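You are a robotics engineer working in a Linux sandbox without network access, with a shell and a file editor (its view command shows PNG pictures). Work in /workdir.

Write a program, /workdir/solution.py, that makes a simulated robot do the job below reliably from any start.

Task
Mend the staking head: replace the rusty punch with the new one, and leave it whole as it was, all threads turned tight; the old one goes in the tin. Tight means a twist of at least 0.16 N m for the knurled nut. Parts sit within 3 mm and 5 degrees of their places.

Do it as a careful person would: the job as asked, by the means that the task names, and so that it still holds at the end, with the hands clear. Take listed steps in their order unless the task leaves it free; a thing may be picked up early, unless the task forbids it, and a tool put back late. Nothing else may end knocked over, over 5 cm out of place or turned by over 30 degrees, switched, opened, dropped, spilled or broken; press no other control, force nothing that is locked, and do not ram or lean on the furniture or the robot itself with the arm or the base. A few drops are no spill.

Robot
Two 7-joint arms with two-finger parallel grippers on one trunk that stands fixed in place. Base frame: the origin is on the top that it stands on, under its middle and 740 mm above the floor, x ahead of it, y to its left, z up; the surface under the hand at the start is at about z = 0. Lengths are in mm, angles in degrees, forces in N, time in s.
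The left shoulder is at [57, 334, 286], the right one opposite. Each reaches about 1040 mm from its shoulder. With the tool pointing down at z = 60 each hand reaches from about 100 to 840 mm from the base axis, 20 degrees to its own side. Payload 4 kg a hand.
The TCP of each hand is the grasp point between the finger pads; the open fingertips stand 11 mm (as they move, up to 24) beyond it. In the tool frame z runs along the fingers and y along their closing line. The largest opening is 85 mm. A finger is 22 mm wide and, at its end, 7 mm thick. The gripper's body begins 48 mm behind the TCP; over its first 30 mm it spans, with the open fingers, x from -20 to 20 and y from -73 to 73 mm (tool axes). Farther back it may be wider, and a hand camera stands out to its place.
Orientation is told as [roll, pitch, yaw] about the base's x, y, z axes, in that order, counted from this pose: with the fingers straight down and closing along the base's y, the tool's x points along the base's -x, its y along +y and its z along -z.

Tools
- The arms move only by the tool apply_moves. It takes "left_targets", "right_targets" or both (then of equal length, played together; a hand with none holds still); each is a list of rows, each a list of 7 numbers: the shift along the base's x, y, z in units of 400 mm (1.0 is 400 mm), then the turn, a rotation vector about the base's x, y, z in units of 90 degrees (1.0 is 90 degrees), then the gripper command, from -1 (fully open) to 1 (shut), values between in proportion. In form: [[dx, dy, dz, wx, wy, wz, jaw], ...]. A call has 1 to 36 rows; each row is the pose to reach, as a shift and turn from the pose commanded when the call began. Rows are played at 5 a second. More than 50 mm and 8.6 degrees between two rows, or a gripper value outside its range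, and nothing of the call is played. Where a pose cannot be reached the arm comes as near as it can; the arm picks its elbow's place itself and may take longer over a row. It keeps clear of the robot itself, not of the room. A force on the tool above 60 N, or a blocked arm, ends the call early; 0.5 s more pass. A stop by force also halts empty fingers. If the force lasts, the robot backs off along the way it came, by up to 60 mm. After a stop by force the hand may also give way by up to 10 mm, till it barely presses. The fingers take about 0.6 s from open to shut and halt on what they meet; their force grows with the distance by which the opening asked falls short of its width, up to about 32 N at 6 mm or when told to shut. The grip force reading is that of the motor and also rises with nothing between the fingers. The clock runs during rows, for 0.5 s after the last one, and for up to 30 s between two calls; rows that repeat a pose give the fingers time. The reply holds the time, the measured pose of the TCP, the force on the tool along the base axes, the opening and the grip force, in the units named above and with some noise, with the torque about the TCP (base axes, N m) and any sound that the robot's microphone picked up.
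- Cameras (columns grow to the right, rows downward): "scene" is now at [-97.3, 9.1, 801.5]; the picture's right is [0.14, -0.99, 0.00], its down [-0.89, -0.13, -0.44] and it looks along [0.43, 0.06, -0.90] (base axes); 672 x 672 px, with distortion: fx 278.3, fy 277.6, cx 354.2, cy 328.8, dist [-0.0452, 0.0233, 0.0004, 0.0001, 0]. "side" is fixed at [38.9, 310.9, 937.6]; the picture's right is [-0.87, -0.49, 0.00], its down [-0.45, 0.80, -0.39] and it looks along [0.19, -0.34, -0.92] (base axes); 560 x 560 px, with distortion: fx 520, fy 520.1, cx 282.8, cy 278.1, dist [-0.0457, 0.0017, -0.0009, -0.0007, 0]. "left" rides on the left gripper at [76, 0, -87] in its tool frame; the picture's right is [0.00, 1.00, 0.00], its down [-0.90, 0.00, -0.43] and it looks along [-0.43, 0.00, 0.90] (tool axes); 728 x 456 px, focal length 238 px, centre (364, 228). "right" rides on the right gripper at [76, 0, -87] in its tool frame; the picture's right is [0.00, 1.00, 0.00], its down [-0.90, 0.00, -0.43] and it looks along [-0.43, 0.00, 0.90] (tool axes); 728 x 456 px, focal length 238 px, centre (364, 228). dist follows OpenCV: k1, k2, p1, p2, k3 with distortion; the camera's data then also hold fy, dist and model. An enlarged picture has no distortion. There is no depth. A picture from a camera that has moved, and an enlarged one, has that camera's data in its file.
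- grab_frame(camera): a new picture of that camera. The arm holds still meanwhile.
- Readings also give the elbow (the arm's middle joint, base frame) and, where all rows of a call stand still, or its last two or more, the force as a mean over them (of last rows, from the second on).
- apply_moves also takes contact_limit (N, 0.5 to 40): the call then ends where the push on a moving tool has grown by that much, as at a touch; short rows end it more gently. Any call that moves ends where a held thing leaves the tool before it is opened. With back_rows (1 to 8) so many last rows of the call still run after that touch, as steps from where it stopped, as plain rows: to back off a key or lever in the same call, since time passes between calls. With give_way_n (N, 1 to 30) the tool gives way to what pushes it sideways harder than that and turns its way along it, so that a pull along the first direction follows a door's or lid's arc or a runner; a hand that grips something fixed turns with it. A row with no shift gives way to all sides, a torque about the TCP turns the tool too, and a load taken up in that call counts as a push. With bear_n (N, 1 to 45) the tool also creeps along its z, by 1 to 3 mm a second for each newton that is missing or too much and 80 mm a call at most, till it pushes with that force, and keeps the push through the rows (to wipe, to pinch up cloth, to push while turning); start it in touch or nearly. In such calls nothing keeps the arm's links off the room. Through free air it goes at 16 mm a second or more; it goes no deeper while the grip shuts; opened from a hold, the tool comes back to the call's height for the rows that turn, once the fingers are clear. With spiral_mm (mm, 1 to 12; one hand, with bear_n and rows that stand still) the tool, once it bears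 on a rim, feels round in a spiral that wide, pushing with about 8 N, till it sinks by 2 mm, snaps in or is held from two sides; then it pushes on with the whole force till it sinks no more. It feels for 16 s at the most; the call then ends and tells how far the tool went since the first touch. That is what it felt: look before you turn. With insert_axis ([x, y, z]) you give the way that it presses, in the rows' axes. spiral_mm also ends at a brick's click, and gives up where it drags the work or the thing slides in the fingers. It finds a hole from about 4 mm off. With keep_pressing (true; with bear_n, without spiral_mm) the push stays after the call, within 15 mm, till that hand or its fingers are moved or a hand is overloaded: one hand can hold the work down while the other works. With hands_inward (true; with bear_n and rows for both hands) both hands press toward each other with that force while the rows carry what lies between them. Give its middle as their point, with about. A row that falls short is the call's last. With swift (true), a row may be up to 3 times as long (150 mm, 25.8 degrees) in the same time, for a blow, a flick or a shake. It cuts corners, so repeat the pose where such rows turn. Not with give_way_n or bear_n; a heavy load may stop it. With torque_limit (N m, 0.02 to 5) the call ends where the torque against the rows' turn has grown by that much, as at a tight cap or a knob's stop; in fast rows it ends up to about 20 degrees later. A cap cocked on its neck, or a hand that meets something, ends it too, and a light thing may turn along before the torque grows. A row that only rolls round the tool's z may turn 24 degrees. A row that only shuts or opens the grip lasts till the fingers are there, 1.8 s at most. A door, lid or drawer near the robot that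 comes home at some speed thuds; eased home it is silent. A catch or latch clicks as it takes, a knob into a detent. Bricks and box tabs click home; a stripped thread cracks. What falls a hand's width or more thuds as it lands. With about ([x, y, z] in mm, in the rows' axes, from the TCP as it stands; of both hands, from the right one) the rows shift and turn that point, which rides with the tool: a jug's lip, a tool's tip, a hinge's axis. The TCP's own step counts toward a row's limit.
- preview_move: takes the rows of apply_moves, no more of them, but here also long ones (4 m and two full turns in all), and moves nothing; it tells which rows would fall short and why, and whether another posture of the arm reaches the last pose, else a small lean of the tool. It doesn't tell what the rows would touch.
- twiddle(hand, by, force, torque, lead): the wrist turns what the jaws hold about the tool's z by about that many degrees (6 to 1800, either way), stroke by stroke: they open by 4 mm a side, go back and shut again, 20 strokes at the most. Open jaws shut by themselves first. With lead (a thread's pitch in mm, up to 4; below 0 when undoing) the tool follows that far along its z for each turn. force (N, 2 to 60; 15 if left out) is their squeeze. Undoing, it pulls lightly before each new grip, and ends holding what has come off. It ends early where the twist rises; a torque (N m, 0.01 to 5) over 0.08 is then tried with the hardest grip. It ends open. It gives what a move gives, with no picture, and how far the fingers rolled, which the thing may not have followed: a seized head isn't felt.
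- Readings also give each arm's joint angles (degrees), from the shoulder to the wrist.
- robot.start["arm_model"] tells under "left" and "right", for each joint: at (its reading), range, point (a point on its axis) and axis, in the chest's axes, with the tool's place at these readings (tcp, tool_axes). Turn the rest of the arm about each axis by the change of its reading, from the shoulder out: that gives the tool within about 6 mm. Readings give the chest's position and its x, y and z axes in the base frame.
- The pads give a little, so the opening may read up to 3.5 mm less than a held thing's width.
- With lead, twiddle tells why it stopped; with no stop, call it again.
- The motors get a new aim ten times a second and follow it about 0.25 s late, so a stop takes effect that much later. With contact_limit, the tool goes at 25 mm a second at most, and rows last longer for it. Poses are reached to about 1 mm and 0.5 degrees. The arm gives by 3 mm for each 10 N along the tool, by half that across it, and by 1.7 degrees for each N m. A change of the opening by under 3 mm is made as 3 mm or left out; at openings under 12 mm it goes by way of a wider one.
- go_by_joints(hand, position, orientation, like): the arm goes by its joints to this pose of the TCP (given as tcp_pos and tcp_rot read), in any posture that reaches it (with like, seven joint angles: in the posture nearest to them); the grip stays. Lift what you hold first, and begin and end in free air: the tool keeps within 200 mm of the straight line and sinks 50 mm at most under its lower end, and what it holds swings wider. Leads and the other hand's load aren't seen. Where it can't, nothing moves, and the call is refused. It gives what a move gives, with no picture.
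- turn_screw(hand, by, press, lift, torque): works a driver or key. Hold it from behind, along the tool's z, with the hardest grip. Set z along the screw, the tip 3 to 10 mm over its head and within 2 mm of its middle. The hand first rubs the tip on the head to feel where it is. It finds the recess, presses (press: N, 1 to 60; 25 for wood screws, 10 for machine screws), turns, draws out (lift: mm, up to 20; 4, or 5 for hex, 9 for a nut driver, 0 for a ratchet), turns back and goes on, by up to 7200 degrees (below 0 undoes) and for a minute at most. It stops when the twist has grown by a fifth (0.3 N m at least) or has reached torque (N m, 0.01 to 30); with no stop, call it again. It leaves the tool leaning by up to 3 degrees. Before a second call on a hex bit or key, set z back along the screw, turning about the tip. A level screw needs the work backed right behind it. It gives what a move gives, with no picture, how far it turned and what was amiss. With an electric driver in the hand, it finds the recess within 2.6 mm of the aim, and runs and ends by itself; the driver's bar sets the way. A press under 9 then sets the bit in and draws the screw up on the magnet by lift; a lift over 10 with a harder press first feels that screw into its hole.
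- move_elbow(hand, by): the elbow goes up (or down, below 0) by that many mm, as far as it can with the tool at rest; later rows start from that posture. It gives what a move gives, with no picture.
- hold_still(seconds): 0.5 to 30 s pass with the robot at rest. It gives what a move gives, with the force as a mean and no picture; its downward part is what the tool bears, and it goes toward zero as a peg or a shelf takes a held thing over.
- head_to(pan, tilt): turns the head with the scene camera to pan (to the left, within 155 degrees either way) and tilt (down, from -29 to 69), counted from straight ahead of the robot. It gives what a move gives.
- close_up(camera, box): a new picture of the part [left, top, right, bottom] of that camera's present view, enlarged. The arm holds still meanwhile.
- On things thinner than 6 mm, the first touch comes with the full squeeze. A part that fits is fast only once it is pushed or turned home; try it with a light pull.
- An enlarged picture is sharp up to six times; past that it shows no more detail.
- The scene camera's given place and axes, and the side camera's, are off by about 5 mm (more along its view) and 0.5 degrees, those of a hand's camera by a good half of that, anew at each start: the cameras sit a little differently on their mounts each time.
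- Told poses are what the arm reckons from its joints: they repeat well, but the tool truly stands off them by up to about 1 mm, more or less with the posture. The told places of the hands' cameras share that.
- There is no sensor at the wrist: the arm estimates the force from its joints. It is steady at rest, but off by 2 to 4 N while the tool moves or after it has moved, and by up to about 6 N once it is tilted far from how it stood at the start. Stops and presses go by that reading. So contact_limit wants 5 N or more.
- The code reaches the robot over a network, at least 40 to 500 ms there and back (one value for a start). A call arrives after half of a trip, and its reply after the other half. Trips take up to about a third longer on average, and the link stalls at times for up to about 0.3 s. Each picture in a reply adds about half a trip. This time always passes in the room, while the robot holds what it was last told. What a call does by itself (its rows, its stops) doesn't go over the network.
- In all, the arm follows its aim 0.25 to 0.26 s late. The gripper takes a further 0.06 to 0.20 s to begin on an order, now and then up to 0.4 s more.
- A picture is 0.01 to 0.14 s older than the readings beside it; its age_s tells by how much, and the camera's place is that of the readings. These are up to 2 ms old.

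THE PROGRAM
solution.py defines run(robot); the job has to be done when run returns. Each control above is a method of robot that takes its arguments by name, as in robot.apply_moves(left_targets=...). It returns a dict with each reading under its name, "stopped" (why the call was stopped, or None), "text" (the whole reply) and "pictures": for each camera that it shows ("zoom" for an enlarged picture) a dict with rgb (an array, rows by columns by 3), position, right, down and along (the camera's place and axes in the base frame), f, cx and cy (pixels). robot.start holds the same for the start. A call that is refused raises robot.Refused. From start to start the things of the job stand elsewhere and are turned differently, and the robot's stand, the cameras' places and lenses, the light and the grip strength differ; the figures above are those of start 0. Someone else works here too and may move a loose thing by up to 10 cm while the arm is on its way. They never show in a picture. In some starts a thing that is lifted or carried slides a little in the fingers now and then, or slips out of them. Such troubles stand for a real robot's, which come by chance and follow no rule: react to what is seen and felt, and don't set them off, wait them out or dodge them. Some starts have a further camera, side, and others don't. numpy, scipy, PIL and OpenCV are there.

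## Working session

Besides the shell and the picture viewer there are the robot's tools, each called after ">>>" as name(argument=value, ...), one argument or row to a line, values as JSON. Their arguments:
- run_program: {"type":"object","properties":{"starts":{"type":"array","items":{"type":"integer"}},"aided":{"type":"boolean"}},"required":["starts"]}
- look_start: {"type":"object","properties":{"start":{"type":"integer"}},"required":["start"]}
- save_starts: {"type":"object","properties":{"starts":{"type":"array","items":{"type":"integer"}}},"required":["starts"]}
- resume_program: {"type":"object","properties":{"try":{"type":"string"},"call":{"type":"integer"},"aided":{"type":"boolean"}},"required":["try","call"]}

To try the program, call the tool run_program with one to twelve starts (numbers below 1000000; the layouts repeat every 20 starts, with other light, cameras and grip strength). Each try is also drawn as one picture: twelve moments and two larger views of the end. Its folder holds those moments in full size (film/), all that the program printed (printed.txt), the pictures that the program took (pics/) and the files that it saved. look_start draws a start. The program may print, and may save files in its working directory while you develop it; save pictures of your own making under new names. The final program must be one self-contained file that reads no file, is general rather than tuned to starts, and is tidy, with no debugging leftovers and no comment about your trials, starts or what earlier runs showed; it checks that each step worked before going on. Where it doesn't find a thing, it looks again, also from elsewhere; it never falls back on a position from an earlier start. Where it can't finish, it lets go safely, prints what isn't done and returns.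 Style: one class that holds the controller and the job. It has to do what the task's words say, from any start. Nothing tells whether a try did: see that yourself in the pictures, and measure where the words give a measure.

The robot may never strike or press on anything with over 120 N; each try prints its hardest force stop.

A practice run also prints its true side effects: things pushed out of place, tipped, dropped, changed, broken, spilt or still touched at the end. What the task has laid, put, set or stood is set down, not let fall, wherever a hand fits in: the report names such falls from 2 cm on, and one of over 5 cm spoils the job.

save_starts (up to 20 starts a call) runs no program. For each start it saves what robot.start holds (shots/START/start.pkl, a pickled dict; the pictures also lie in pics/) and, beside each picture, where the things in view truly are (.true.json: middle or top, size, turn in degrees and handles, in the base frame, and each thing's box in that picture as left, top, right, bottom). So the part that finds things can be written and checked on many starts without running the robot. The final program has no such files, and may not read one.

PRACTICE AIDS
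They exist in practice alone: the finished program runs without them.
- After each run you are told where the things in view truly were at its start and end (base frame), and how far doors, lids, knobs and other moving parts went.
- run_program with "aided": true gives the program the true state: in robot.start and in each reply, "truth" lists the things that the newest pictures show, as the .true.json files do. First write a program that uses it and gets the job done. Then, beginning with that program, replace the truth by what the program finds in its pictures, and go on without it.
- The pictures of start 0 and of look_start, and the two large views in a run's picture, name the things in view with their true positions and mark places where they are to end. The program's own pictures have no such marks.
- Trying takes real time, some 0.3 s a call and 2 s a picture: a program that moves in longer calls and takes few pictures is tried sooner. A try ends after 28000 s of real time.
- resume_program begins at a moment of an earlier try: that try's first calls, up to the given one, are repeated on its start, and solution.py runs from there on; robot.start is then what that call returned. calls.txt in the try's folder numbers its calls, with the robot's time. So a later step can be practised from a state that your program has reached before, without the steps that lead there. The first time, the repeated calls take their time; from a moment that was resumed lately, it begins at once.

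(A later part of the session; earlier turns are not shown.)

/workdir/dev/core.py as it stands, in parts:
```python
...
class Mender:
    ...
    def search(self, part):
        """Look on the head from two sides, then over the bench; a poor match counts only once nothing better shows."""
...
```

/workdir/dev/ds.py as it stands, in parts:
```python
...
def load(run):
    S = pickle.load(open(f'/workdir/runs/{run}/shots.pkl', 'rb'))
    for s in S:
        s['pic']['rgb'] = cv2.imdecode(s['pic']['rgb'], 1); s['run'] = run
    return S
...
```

View /workdir/runs/040_start1027/film.png

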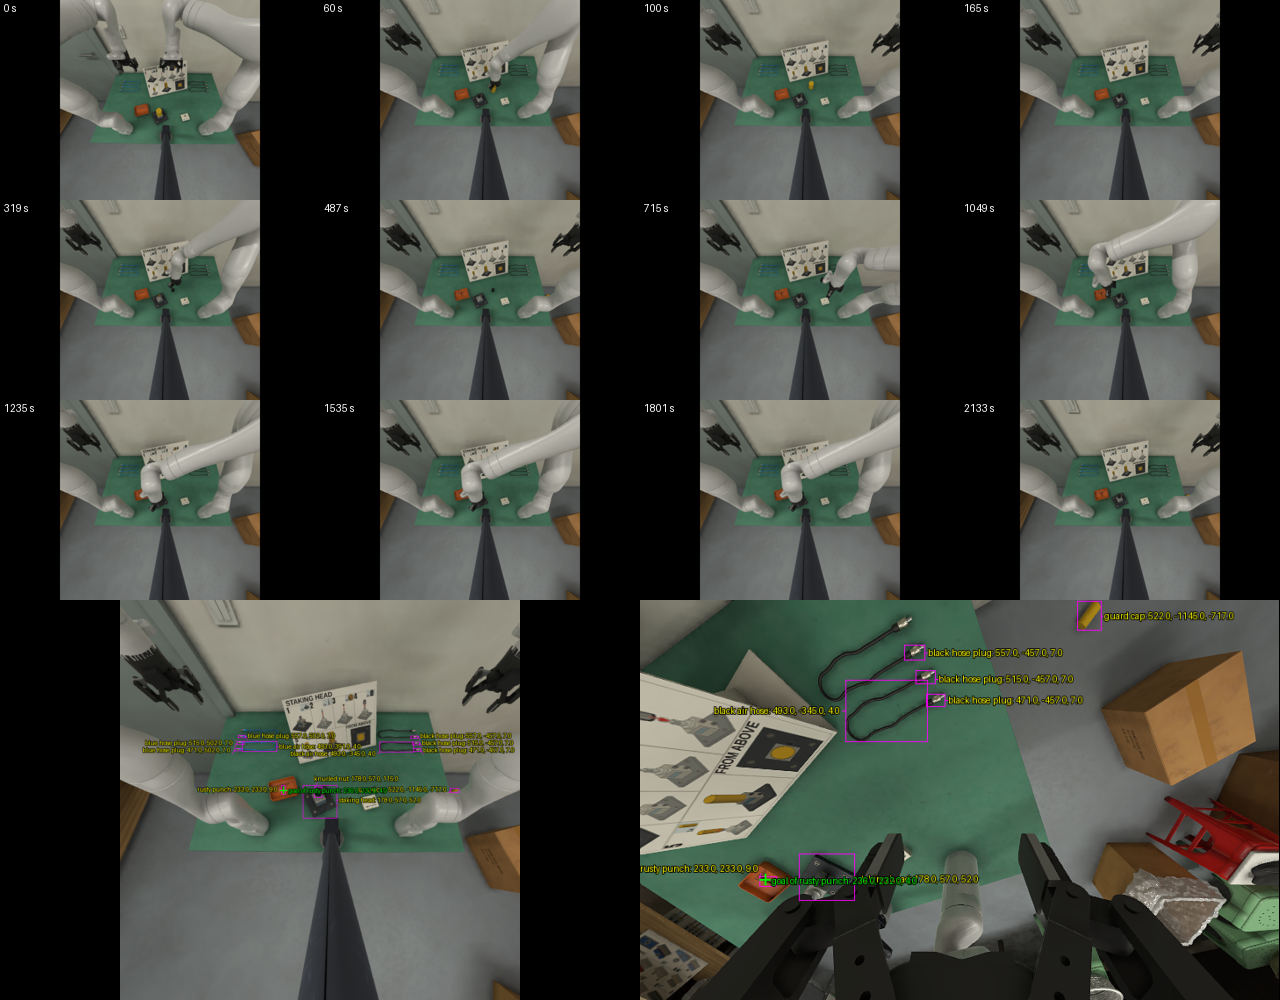

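```bash
cd /workdir; sed -n 28,85p runs/040_start1027/calls.txt | awk '{printf "%s:%s:%s ", $1,$2,substr($4,1,7)}'; ls runs/040_start1027/pics | grep png | head -30 | tr '\n' ' '; cat dev/pm.py
```

```text
28:38.1:preview 29:39.5:apply_m 30:40.3:apply_m 31:40.4:close_u 32:41.7:apply_m 33:47.1:apply_m 34:49.0:apply_m 35:54.0:apply_m 36:54.5:preview 37:56.7:apply_m 38:58.6:apply_m 39:58.8:close_u 40:60.0:apply_m 41:61.4:apply_m 42:63.6:apply_m 43:64.0:preview 44:65.4:apply_m 45:67.2:apply_m 46:67.3:close_u 47:68.6:apply_m 48:70.1:apply_m 49:72.3:apply_m 50:80.2:apply_m 51:88.0:apply_m 52:89.6:apply_m 53:91.2:apply_m 54:92.4:apply_m 55:94.2:apply_m 56:94.3:preview 57:97.7:apply_m 58:97.8:close_u 59:98.6:close_u 60:99.5:preview 61:103.4:apply_m 62:104.7:apply_m 63:104.8:close_u 64:105.4:preview 65:108.6:apply_m 66:109.4:apply_m 67:109.5:close_u 68:110.2:preview 69:113.5:apply_m 70:114.3:apply_m 71:114.4:close_u 72:116.0:preview 73:117.4:apply_m 74:118.5:apply_m 75:118.6:close_u 76:119.7:apply_m 77:125.1:apply_m 78:125.2:close_u 79:126.9:apply_m 80:128.3:apply_m 81:128.8:preview 82:130.8:apply_m 83:132.6:apply_m 84:132.7:close_u 85:134.0:apply_m 000_left.png 000_right.png 000_scene.png 000_side.png 016_zoom.png 022_zoom.png 024_zoom.png 027_zoom.png 032_zoom.png 036_zoom.png 046_zoom.png 055_zoom.png 071_zoom.png 072_zoom.png 077_zoom.png 082_zoom.png 087_zoom.png 091_zoom.png 095_zoom.png 102_zoom.png 108_zoom.png 113_zoom.png 116_zoom.png 121_zoom.png 125_zoom.png 129_zoom.png 133_zoom.png 138_zoom.png 170_zoom.png 176_zoom.png import sys,cv2,numpy as np
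ims=[]
for a in sys.argv[1:]:
    r,k=a.split(':'); im=cv2.imread(f'/workdir/runs/{r}/pics/{int(k):03d}_zoom.png'); im=cv2.resize(im,(480,300)); cv2.putText(im,a,(5,20),0,0.6,(255,255,255),2); ims.append(im)
while len(ims)%3: ims.append(ims[0]*0)
cv2.imwrite('/tmp/m.png',np.vstack([np.hstack(ims[i:i+3]) for i in range(0,len(ims),3)]))
```

```bash
cd /workdir; sed -n 85,125p runs/040_start1027/calls.txt | awk '{printf "%s:%s:%s ", $1,$2,substr($4,1,7)}'; ls runs/040_start1027/film | tr '\n' ' '; R=040_start1027; python3 dev/pm.py $R:36 $R:46 $R:55 $R:71 $R:82 $R:87 $R:91 $R:95 $R:102 $R:108 $R:113 $R:116; python3 - <<'E'
import json
for k in (46,55,91,95,102,108,113):
    d=json.load(open(f'/workdir/runs/040_start1027/pics/{k:03d}_zoom.json')); print(k,{a:d[a] for a in d if a in('position','along','age_s','clock')})
E
```

```text
85:134.0:apply_m 86:137.3:apply_m 87:138.8:apply_m 88:140.0:apply_m 89:140.1:close_u 90:140.5:preview 91:142.7:apply_m 92:144.0:apply_m 93:144.1:close_u 94:145.1:preview 95:149.1:apply_m 96:149.2:close_u 97:150.2:preview 98:154.2:apply_m 99:155.5:apply_m 100:155.6:close_u 101:156.7:preview 102:158.7:apply_m 103:160.0:apply_m 104:160.1:close_u 105:161.1:preview 106:165.1:apply_m 107:165.2:close_u 108:166.1:preview 109:170.6:apply_m 110:172.7:apply_m 111:172.8:close_u 112:173.5:preview 113:176.1:apply_m 114:177.4:apply_m 115:177.5:close_u 116:178.9:apply_m 117:183.9:apply_m 118:256.4:twiddle 119:257.4:apply_m 120:259.6:apply_m 121:261.0:apply_m 122:264.4:apply_m 123:266.1:apply_m 124:267.3:apply_m 125:270.7:apply_m 00_0s.png 01_60s.png 02_100s.png 03_165s.png 04_319s.png 05_487s.png 06_715s.png 07_1049s.png 08_1235s.png 09_1535s.png 10_1801s.png 11_2133s.png 46 {'position': [338.6, -21.3, 176.0], 'along': [-0.3379, -0.2747, -0.9002], 'age_s': 0.026}
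55 {'position': [377.8, -0.0, 176.5], 'along': [-0.3322, -0.2777, -0.9015], 'age_s': 0.023}
91 {'position': [375.0, 4.0, 241.1], 'along': [-0.3094, -0.299, -0.9027], 'age_s': 0.045}
95 {'position': [374.2, 5.5, 151.2], 'along': [-0.3012, -0.3064, -0.903], 'age_s': 0.016}
102 {'position': [258.1, -3.6, 175.7], 'along': [-0.2163, -0.3769, -0.9007], 'age_s': 0.029}
108 {'position': [259.1, -4.5, 245.7], 'along': [-0.2165, -0.3698, -0.9035], 'age_s': 0.032}
113 {'position': [197.6, 130.9, 293.4], 'along': [-0.11, -0.417, -0.9022], 'age_s': 0.028}
```

View /tmp/m.png

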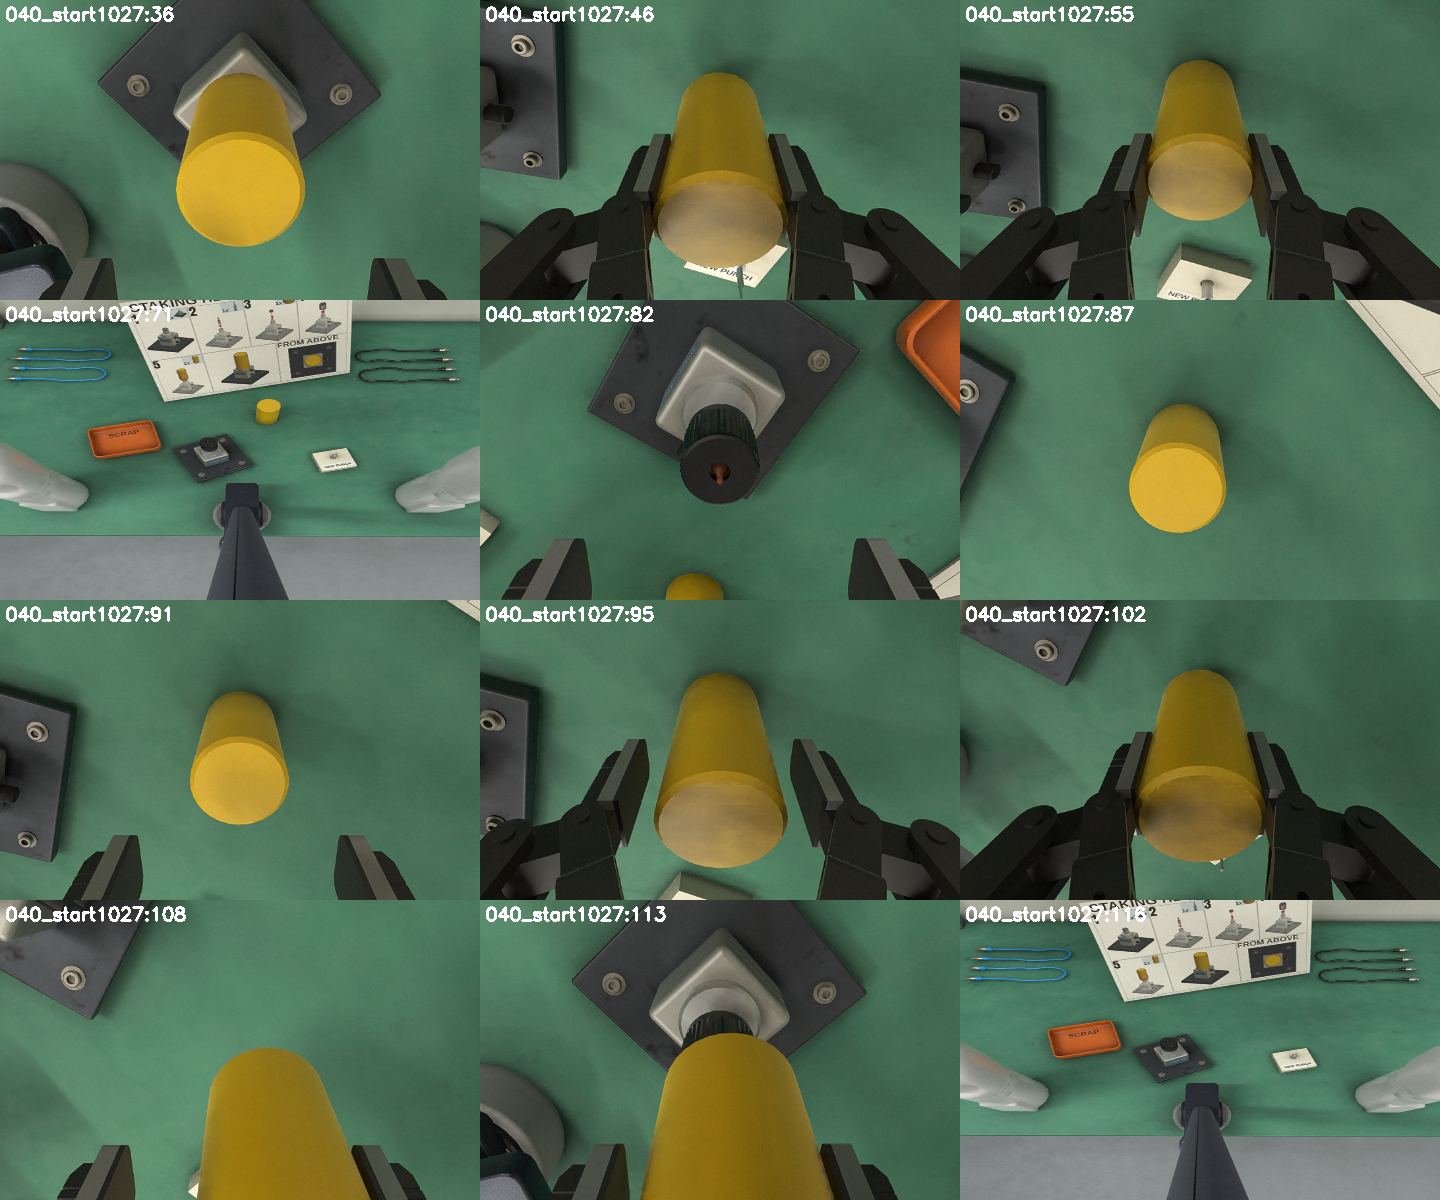

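```bash
cd /workdir; python3 - <<'E'
import cv2,json,numpy as np
R='runs/040_start1027/'
ims=[cv2.imread(R+f'pics/{k:03d}_zoom.png') for k in (102,108,113)]
print([i.shape for i in ims])
for k in (46,55,95,102,108,113): print(k,json.load(open(R+f'pics/{k:03d}_zoom.json')))
f=cv2.imread(R+'film/03_165s.png'); print(f.shape)
ims=[cv2.resize(i,(728,456)) for i in ims]+[cv2.resize(f,(728,456))]
cv2.imwrite('/tmp/m.png',np.vstack([np.hstack(ims[:2]),np.hstack(ims[2:])]))
E
```

```text
[(456, 728, 3), (456, 728, 3), (456, 728, 3)]
46 {'position': [338.6, -21.3, 176.0], 'right': [0.6399, -0.7685, -0.0056], 'down': [-0.6903, -0.5779, 0.4354], 'along': [-0.3379, -0.2747, -0.9002], 'f': 434.0, 'cx': 359.9, 'cy': 145.7, 'age_s': 0.026}
55 {'position': [377.8, -0.0, 176.5], 'right': [0.6398, -0.7686, 0.001], 'down': [-0.6931, -0.5764, 0.4329], 'along': [-0.3322, -0.2777, -0.9015], 'f': 433.8, 'cx': 360.4, 'cy': 145.0, 'age_s': 0.023}
95 {'position': [374.2, 5.5, 151.2], 'right': [0.7075, -0.7067, 0.0037], 'down': [-0.6393, -0.6378, 0.4297], 'along': [-0.3012, -0.3064, -0.903], 'f': 432.5, 'cx': 359.9, 'cy': 145.2, 'age_s': 0.016}
102 {'position': [258.1, -3.6, 175.7], 'right': [0.8688, -0.4952, -0.0014], 'down': [-0.4455, -0.7827, 0.4345], 'along': [-0.2163, -0.3769, -0.9007], 'f': 432.5, 'cx': 360.2, 'cy': 143.2, 'age_s': 0.029}
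108 {'position': [259.1, -4.5, 245.7], 'right': [0.8646, -0.5025, -0.0014], 'down': [-0.4535, -0.7815, 0.4285], 'along': [-0.2165, -0.3698, -0.9035], 'f': 649.5, 'cx': 359.9, 'cy': 273.5, 'age_s': 0.032}
113 {'position': [197.6, 130.9, 293.4], 'right': [0.9654, -0.2608, 0.0028], 'down': [-0.2364, -0.8707, 0.4313], 'along': [-0.11, -0.417, -0.9022], 'f': 764.4, 'cx': 362.1, 'cy': 265.6, 'age_s': 0.028}
(400, 640, 3)
```

View /tmp/m.png

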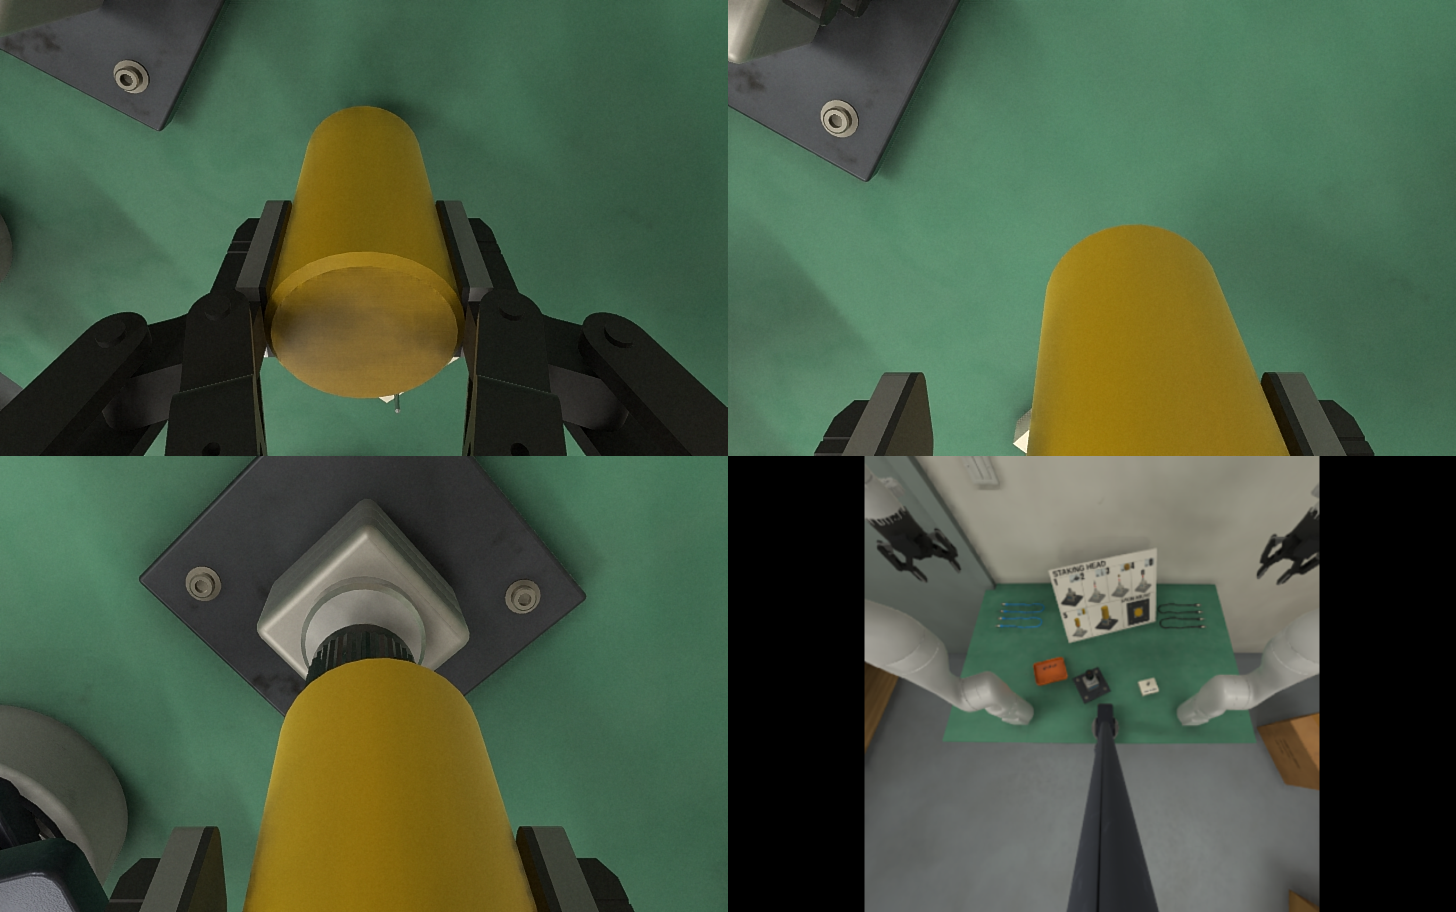

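```bash
cd /workdir; cat > solution.py <<'E'
import numpy as np
def run(robot):
    def go(dz=0, w=64, n=2, dx=0, dy=0, tag='', **kw):
        j = 1 - 2 * w / 85
        r = robot.apply_moves(right_targets=[[dx / 400 * (i + 1) / n, dy / 400 * (i + 1) / n, dz / 400 * (i + 1) / n, 0, 0, 0, j] for i in range(n)], **kw)
        p = robot.grab_frame(camera='right')
        t = [(x['centre'], x['tilt']) for x in p.get('truth', []) if x['name'] == 'guard cap' and 'centre' in x]
        print(tag, r['right_tcp_pos'], 'w', r['right_grip_width'], 'g', r['right_grasp_force'], 'F', r['right_contact_force'], r['stopped'], t[:1])
        return r
    s = robot.start; print(s['right_tcp_pos'], s['right_tcp_rot'], s['right_grip_width'], s['right_contact_force'], s['text'][-200:])
    go(w=64, tag='open')
    go(dz=15, w=64, tag='up15')
    go(w=64, n=10, tag='wait')
    go(w=85, tag='wide')
    go(dz=-15, w=85, n=8, tag='down', contact_limit=6)
    go(dz=15, w=85, tag='up15')
    go(w=0, tag='close')
    go(dz=-20, w=0, n=10, tag='down', contact_limit=6)
    go(w=64, tag='open')
    go(dz=15, w=64, tag='up15')
E
```

```text
(no output)
```

>>> resume_program(
  try="040_start1027",
  call=86,
  aided=true,
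)

```text
start 1027: the program ran to its end; ended at 156 s after 20 calls; force stops 0; side effects: punch guard is still touched; picture: runs/041_start1027/film.png
truly, at the start (base frame, mm): staking head middle [178.0, 57.0, 52.0], turned -63.0 degrees; new punch middle [178.0, -175.0, 30.0], turned -75.0 degrees; guard cap middle [178.0, 57.0, 108.0], turned -63.0 degrees; tin top [236.0, 232.0, 4.0], turned -74.0 degrees; staking head leaflet middle [532.0, -9.0, 133.0], turned -73.0 degrees; tin middle [236.0, 232.0, 13.0], turned -74.0 degrees; blue air hose middle [493.0, 391.0, 4.0]; punch block middle [170.0, -177.0, 8.0], turned -75.0 degrees; blue hose plug middle [471.0, 502.0, 7.0], turned 180.0 degrees
truly, at the end (base frame, mm): staking head middle [178.0, 57.0, 52.0], turned -63.0 degrees; new punch middle [178.0, -175.0, 30.0], turned -75.0 degrees; knurled nut middle [178.0, 57.0, 115.0], turned -63.0 degrees; guard cap middle [230.0, -76.0, 62.0], turned -90.0 degrees; tin top [236.0, 232.0, 4.0], turned -74.0 degrees; punch block middle [170.0, -177.0, 8.0], turned -75.0 degrees; staking head leaflet middle [532.0, -9.0, 133.0], turned -73.0 degrees; tin middle [236.0, 232.0, 13.0], turned -74.0 degrees; blue hose plug middle [471.0, 502.0, 7.0], turned 180.0 degrees; black air hose middle [493.0, -345.0, 4.0]; blue hose plug middle [515.0, 502.0, 7.0], turned -180.0 degrees; blue air hose middle [493.0, 391.0, 4.0]; blue hose plug middle [557.0, 502.0, 7.0], turned -180.0 degrees
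[220.1, -70.7, 65.1] [0.0, -0.1, -120.1] 43.2 [1.7, -0.4, 1.1] .0, 1.0]]
head pan, tilt: [0.0, 68.7]
stopped in row 14 (right hand): the force on the tool changed by as much as was asked; the commanded pose now lies on the row's line, as far along as the tool got
open [220.2, -70.1, 64.9] w 64.3 g 0.0 F [1.7, -0.5, -0.4] None [([230.0, -76.0, 46.0], 1)]
up15 [220.3, -69.8, 80.4] w 64.3 g 0.0 F [2.0, -0.5, -1.8] None [([230.0, -75.0, 62.0], 0)]
wait [220.2, -69.9, 80.2] w 64.3 g 0.0 F [2.0, -0.8, -2.0] None [([230.0, -76.0, 62.0], 1)]
wide [220.2, -69.9, 80.0] w 85.2 g 0.0 F [2.0, -0.8, -2.0] None [([239.0, -81.0, 68.0], 1)]
down [220.3, -70.4, 64.9] w 85.2 g 0.0 F [1.9, 0.5, 0.8] None [([239.0, -81.0, 53.0], 1)]
up15 [220.3, -70.5, 80.0] w 85.2 g 0.0 F [1.9, -0.6, -2.4] None [([239.0, -81.0, 69.0], 0)]
close [220.3, -70.6, 80.2] w 43.2 g 33.6 F [2.2, -0.4, -1.1] None [([221.0, -71.0, 57.0], 1)]
down [220.1, -70.8, 65.3] w 43.2 g 33.5 F [2.4, 0.0, 0.6] stopped in row 10 (right hand): the force on the tool changed by as much as was asked; the commanded pose now lies on the row's line, as far along as the tool got [([221.0, -71.0, 42.0], 1)]
open [220.1, -70.7, 65.1] w 64.3 g 0.0 F [2.5, 0.4, -0.5] None [([230.0, -76.0, 46.0], 1)]
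up15 [219.9, -69.8, 80.4] w 64.3 g 0.0 F [1.9, -0.3, -2.2] None [([230.0, -76.0, 62.0], 1)]
```

```bash
cd /workdir/runs; python3 - <<'E'
import glob,re,collections
C=collections.Counter(); odd=[]
for f in sorted(glob.glob('0*/dev.log')):
    if int(f[:3])<19: continue
    L=[l for l in open(f,errors='ignore').read().split('\n')]
    last=None
    for i,l in enumerate(L):
        if "'contact_limit': 25" in l:
            w=float(re.search(r' w ([0-9.]+)',l).group(1)); last=(w,l)
        m=re.search(r' hold (guard cap|knurled nut|brass collar|\w+ punch)',l)
        if m:
            ws=[float(re.search(r' w ([0-9.]+)',x).group(1)) for x in L[max(i-8,0):i] if ' w ' in x and 'apply' in x]
            if ws:
                C[m.group(1),round(ws[-1],1)]+=1
                if m.group(1)=='guard cap' and ws[-1]<44.2: odd.append((f[:-8],l.split()[0],ws[-1]))
for p in sorted({k[0] for k in C}): print(p,sorted((k[1],v) for k,v in C.items() if k[0]==p))
print(odd)
E
cd /workdir; cat > solution.py <<'E'
import numpy as np
def run(robot):
    def go(dz=0, w=64, n=2, dx=0, dy=0, tag='', pic=False, **kw):
        j = 1 - 2 * w / 85
        r = robot.apply_moves(right_targets=[[dx / 400 * (i + 1) / n, dy / 400 * (i + 1) / n, dz / 400 * (i + 1) / n, 0, 0, 0, j] for i in range(n)], **kw)
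        t = [(x['centre'], x['tilt']) for x in robot.grab_frame(camera='right').get('truth', []) if x['name'] == 'guard cap' and 'centre' in x] if pic else []
        print(tag, r['right_tcp_pos'], 'w', r['right_grip_width'], 'g', r['right_grasp_force'], 'F', r['right_contact_force'], (r['stopped'] or '')[:20], t[:1])
        return r
    s = robot.start; print(s['right_tcp_pos'], s['right_tcp_rot'], s['right_grip_width'])
    go(w=64, tag='before', pic=True)
    for k in range(2):
        go(w=43.5, tag='soft')
        go(w=0, tag='hard')
        go(w=64, tag='open', pic=True)
    for k in range(2):
        go(w=0, tag='direct')
        go(w=64, tag='open', pic=True)
    go(w=0, tag='direct')
    go(dz=15, w=0, tag='up')
    go(dz=60, w=0, tag='up', pic=True)
E
```

```text
brass collar [(15.0, 2), (15.2, 2), (15.5, 24), (15.6, 90), (15.7, 27), (15.8, 5), (15.9, 23), (16.0, 53), (16.1, 33)]
guard cap [(43.1, 2), (43.2, 3), (43.3, 3), (43.5, 15), (43.6, 11), (43.7, 25), (43.9, 10), (44.0, 20), (44.1, 10), (44.3, 10), (44.4, 29), (44.5, 22), (44.6, 3), (44.7, 15), (44.8, 49), (44.9, 41), (45.0, 1)]
knurled nut [(28.8, 9), (28.9, 5), (29.1, 6), (29.2, 13), (29.3, 13), (29.4, 4), (29.5, 16), (29.6, 50), (29.7, 17), (29.9, 28), (30.0, 81), (30.1, 14), (36.3, 3), (36.4, 3), (36.5, 1)]
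new punch [(9.1, 1), (9.4, 2), (9.5, 13), (9.6, 34), (9.7, 12), (9.8, 1), (9.9, 54), (10.0, 55), (10.1, 32), (48.0, 2), (48.1, 2)]
rusty punch [(4.8, 1), (9.4, 2), (9.5, 9), (9.6, 21), (9.7, 17), (9.8, 2), (9.9, 14), (10.0, 20), (10.1, 6), (47.9, 1)]
[('019_start7', '78', 43.7), ('020_start10', '210', 44.0), ('020_start10', '213', 44.0), ('020_start12', '211', 43.7), ('020_start12', '214', 43.7), ('020_start13', '35', 44.0), ('020_start14', '198', 43.6), ('020_start14', '201', 43.6), ('020_start15', '35', 44.0), ('020_start16', '33', 43.9), ('020_start16', '196', 43.9), ('020_start16', '199', 43.9), ('020_start5', '214', 43.9), ('020_start5', '217', 43.9), ('020_start9', '272', 44.0), ('020_start9', '275', 44.0), ('024_start21', '76', 44.0), ('024_start29', '66', 43.5), ('024_start36', '387', 43.3), ('026_start40', '35', 43.9), ('026_start40', '402', 43.5), ('026_start40', '405', 43.5), ('026_start42', '261', 44.0), ('026_start42', '264', 44.0), ('026_start44', '274', 43.7), ('026_start44', '277', 43.7), ('026_start46', '306', 43.5), ('026_start46', '309', 43.5), ('026_start51', '33', 44.0), ('026_start51', '311', 44.0), ('026_start51', '314', 44.0), ('026_start55', '35', 44.1), ('027_start60', '39', 44.0), ('027_start60', '214', 43.6), ('027_start60', '217', 43.6), ('027_start62', '228', 44.0), ('027_start62', '231', 43.6), ('027_start65', '218', 44.1), ('027_start65', '221', 44.1), ('027_start72', '70', 43.3), ('027_start72', '306', 43.5), ('027_start72', '324', 43.5), ('027_start72', '327', 43.5), ('027_start73', '39', 43.9), ('027_start73', '216', 43.7), ('027_start73', '219', 43.7), ('027_start74', '215', 43.7), ('027_start74', '218', 43.2), ('027_start75', '38', 44.0), ('028_start66', '38', 43.9), ('028_start76', '35', 43.7), ('028_start80', '38', 44.1), ('028_start80',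 '351', 43.5), ('028_start80', '354', 43.5), ('028_start82', '343', 43.9), ('028_start82', '346', 43.9), ('028_start85', '283', 43.7), ('028_start85', '286', 43.7), ('029_start83', '300', 44.1), ('029_start83', '303', 44.1), ('029_start87', '65', 43.7), ('029_start87', '344', 43.7), ('029_start87', '347', 43.7), ('029_start90', '373', 43.7), ('029_start90', '376', 43.7), ('029_start92', '296', 43.5), ('029_start92', '378', 43.5), ('029_start92', '398', 43.2), ('029_start92', '419', 43.2), ('029_start95', '39', 44.0), ('031_start112', '336', 43.6), ('031_start112', '339', 43.6), ('031_start113', '38', 44.0), ('031_start113', '338', 43.7), ('031_start113', '341', 43.7), ('031_start115', '39', 44.1), ('031_start116', '36', 43.7), ('031_start116', '312', 44.0), ('031_start116', '315', 44.0), ('031_start122', '317', 44.1), ('031_start122', '320', 44.1), ('031_start123', '313', 43.6), ('031_start123', '316', 43.6), ('031_start90', '297', 43.7), ('031_start90', '300', 43.7), ('035_start126', '69', 43.6), ('035_start126', '332', 43.6), ('035_start128', '67', 43.3), ('035_start128', '190', 44.1), ('035_start128', '465', 43.7), ('035_start128', '468', 43.7), ('035_start131', '35', 44.0), ('035_start136', '55', 43.5), ('035_start136', '285', 43.1), ('035_start136', '288', 43.1), ('035_start139', '331', 43.7), ('035_start139', '334', 43.7), ('035_start142', '322', 43.5), ('035_start142', '325', 43.5)]
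```

>>> resume_program(
  try="040_start1027",
  call=78,
  aided=true,
)

```text
start 1027: the program ran to its end; ended at 145 s after 20 calls; force stops 0; side effects: punch guard is still touched; picture: runs/042_start1027/film.png
truly, at the start (base frame, mm): staking head middle [178.0, 57.0, 52.0], turned -63.0 degrees; new punch middle [178.0, -175.0, 30.0], turned -75.0 degrees; guard cap middle [178.0, 57.0, 108.0], turned -63.0 degrees; tin top [236.0, 232.0, 4.0], turned -74.0 degrees; staking head leaflet middle [532.0, -9.0, 133.0], turned -73.0 degrees; tin middle [236.0, 232.0, 13.0], turned -74.0 degrees; blue air hose middle [493.0, 391.0, 4.0]; punch block middle [170.0, -177.0, 8.0], turned -75.0 degrees; blue hose plug middle [471.0, 502.0, 7.0], turned 180.0 degrees
truly, at the end (base frame, mm): staking head middle [178.0, 57.0, 52.0], turned -63.0 degrees; new punch middle [178.0, -175.0, 30.0], turned -75.0 degrees; knurled nut middle [178.0, 57.0, 115.0], turned -63.0 degrees; guard cap middle [321.0, -50.0, 117.0], turned -105.0 degrees; rusty punch middle [178.0, 57.0, 118.0], turned -63.0 degrees; tin top [236.0, 232.0, 4.0], turned -74.0 degrees; staking head leaflet middle [532.0, -9.0, 133.0], turned -73.0 degrees; punch block middle [170.0, -177.0, 8.0], turned -75.0 degrees; tin middle [236.0, 232.0, 13.0], turned -74.0 degrees; black air hose middle [493.0, -345.0, 4.0]; blue hose plug middle [471.0, 502.0, 7.0], turned 180.0 degrees; blue hose plug middle [515.0, 502.0, 7.0], turned -180.0 degrees; blue air hose middle [493.0, 391.0, 4.0]; blue hose plug middle [557.0, 502.0, 7.0], turned -180.0 degrees
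[320.2, -49.1, 63.6] [0.2, 0.0, -134.9] 64.3
before [320.3, -49.1, 63.6] w 64.3 g 0.0 F [2.1, -1.4, 0.2]  [([321.0, -50.0, 42.0], 0)]
soft [320.3, -49.1, 63.6] w 43.6 g 0.2 F [1.9, -1.3, 0.2]  []
hard [320.3, -49.1, 63.7] w 43.6 g 31.9 F [2.1, -1.4, 0.5]  []
open [320.3, -49.1, 63.7] w 64.3 g 0.0 F [2.1, -1.3, 0.2]  [([321.0, -50.0, 42.0], 0)]
soft [320.2, -49.1, 63.7] w 43.6 g 0.0 F [2.1, -1.3, 0.1]  []
hard [320.2, -49.1, 63.8] w 43.6 g 34.1 F [1.9, -1.3, 0.5]  []
open [320.2, -49.1, 63.8] w 64.3 g 0.1 F [2.0, -1.3, 0.2]  [([321.0, -50.0, 42.0], 0)]
direct [320.3, -49.0, 63.9] w 43.6 g 34.0 F [2.2, -1.5, 0.0]  []
open [320.3, -49.0, 63.8] w 64.3 g 0.2 F [2.1, -1.5, 0.0]  [([321.0, -50.0, 42.0], 0)]
direct [320.3, -48.9, 63.9] w 43.6 g 33.6 F [2.0, -1.6, 0.0]  []
open [320.2, -48.9, 63.8] w 64.3 g 0.1 F [2.0, -1.5, -0.1]  [([321.0, -50.0, 42.0], 0)]
direct [320.3, -48.9, 63.9] w 43.6 g 34.1 F [2.0, -1.6, 0.0]  []
up [320.4, -49.1, 78.7] w 43.6 g 33.4 F [1.6, -0.6, -3.5]  []
up [320.2, -49.1, 139.1] w 43.6 g 33.5 F [1.1, -0.8, -3.3]  [([321.0, -50.0, 117.0], 0)]
```

```bash
cd /workdir; cat > solution.py <<'E'
import numpy as np
def run(robot):
    def go(dz=0, w=64, n=2, dx=0, dy=0, yaw=0, tag='', pic=True, **kw):
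        j = 1 - 2 * w / 85
        r = robot.apply_moves(right_targets=[[*(np.array([dx / 400, dy / 400, dz / 400, 0, 0, yaw / 90]) * (i + 1) / n), j] for i in range(n)], **kw)
        t = [(x['centre'], x['yaw'], x['tilt']) for x in robot.grab_frame(camera='right').get('truth', []) if x['name'] == 'guard cap' and 'centre' in x] if pic else []
        print(tag, r['right_tcp_pos'], 'w', r['right_grip_width'], 'F', r['right_contact_force'], (r['stopped'] or '')[:20], t[:1])
        return r
    go(w=50, tag='open50')
    go(dz=-10, w=50, n=8, tag='press', contact_limit=10)
    go(w=64, tag='open64')
    go(dz=-10, w=64, n=8, tag='press', contact_limit=10)
    go(yaw=25, n=5, tag='twist')
    go(yaw=-25, n=5, tag='twist back')
    go(dz=15, tag='up')
    go(dz=-25, n=12, tag='press', contact_limit=15)
    go(dx=-5, dy=-8.6, n=5, tag='along x')
    go(dz=15, tag='up')
E
```

```text
(no output)
```

>>> resume_program(
  try="040_start1027",
  call=86,
  aided=true,
)

```text
start 1027: the program ran to its end; ended at 156 s after 20 calls; force stops 0; side effects: punch guard is still touched; picture: runs/043_start1027/film.png
truly, at the start (base frame, mm): staking head middle [178.0, 57.0, 52.0], turned -63.0 degrees; new punch middle [178.0, -175.0, 30.0], turned -75.0 degrees; guard cap middle [178.0, 57.0, 108.0], turned -63.0 degrees; tin top [236.0, 232.0, 4.0], turned -74.0 degrees; staking head leaflet middle [532.0, -9.0, 133.0], turned -73.0 degrees; tin middle [236.0, 232.0, 13.0], turned -74.0 degrees; blue air hose middle [493.0, 391.0, 4.0]; punch block middle [170.0, -177.0, 8.0], turned -75.0 degrees; blue hose plug middle [471.0, 502.0, 7.0], turned 180.0 degrees
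truly, at the end (base frame, mm): staking head middle [178.0, 57.0, 52.0], turned -63.0 degrees; new punch middle [178.0, -175.0, 30.0], turned -75.0 degrees; knurled nut middle [178.0, 57.0, 115.0], turned -63.0 degrees; guard cap middle [218.0, -76.0, 56.0], turned -91.0 degrees; tin top [236.0, 232.0, 4.0], turned -74.0 degrees; punch block middle [170.0, -177.0, 8.0], turned -75.0 degrees; tin middle [236.0, 232.0, 13.0], turned -74.0 degrees; staking head leaflet middle [532.0, -9.0, 133.0], turned -73.0 degrees; black air hose middle [493.0, -345.0, 4.0]; blue hose plug middle [471.0, 502.0, 7.0], turned 180.0 degrees; blue hose plug middle [515.0, 502.0, 7.0], turned -180.0 degrees; blue air hose middle [493.0, 391.0, 4.0]; blue hose plug middle [557.0, 502.0, 7.0], turned -180.0 degrees
open50 [220.3, -70.2, 64.9] w 50.4 F [1.7, -0.4, -0.4]  [([224.0, -72.0, 43.0], -90.0, 1)]
press [220.3, -70.0, 55.2] w 50.4 F [1.7, -1.2, 1.3]  [([224.0, -72.0, 42.0], -91.0, 0)]
open64 [220.3, -70.0, 55.1] w 64.3 F [1.7, -1.1, 1.3]  [([224.0, -72.0, 42.0], -91.0, 0)]
press [219.7, -70.2, 44.6] w 64.3 F [1.6, -0.7, -0.1]  [([224.0, -72.0, 42.0], -91.0, 0)]
twist [220.6, -69.8, 45.8] w 64.3 F [1.1, -0.1, -0.4]  [([224.0, -72.0, 42.0], -91.0, 0)]
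twist back [220.3, -70.3, 44.8] w 64.3 F [2.2, -1.0, -1.0]  [([224.0, -72.0, 42.0], -91.0, 0)]
up [220.0, -70.5, 60.0] w 64.3 F [1.8, -1.0, -2.1]  [([224.0, -72.0, 42.0], -91.0, 0)]
press [220.3, -70.0, 36.5] w 64.8 F [4.7, -0.9, 4.6]  [([221.0, -70.0, 42.0], -91.0, 0)]
along x [215.8, -76.5, 37.4] w 65.6 F [5.0, 2.4, 4.8]  [([218.0, -74.0, 44.0], -90.0, 5)]
up [215.5, -78.2, 49.7] w 65.6 F [1.1, -1.3, -3.8]  [([218.0, -76.0, 56.0], -90.0, 4)]
```

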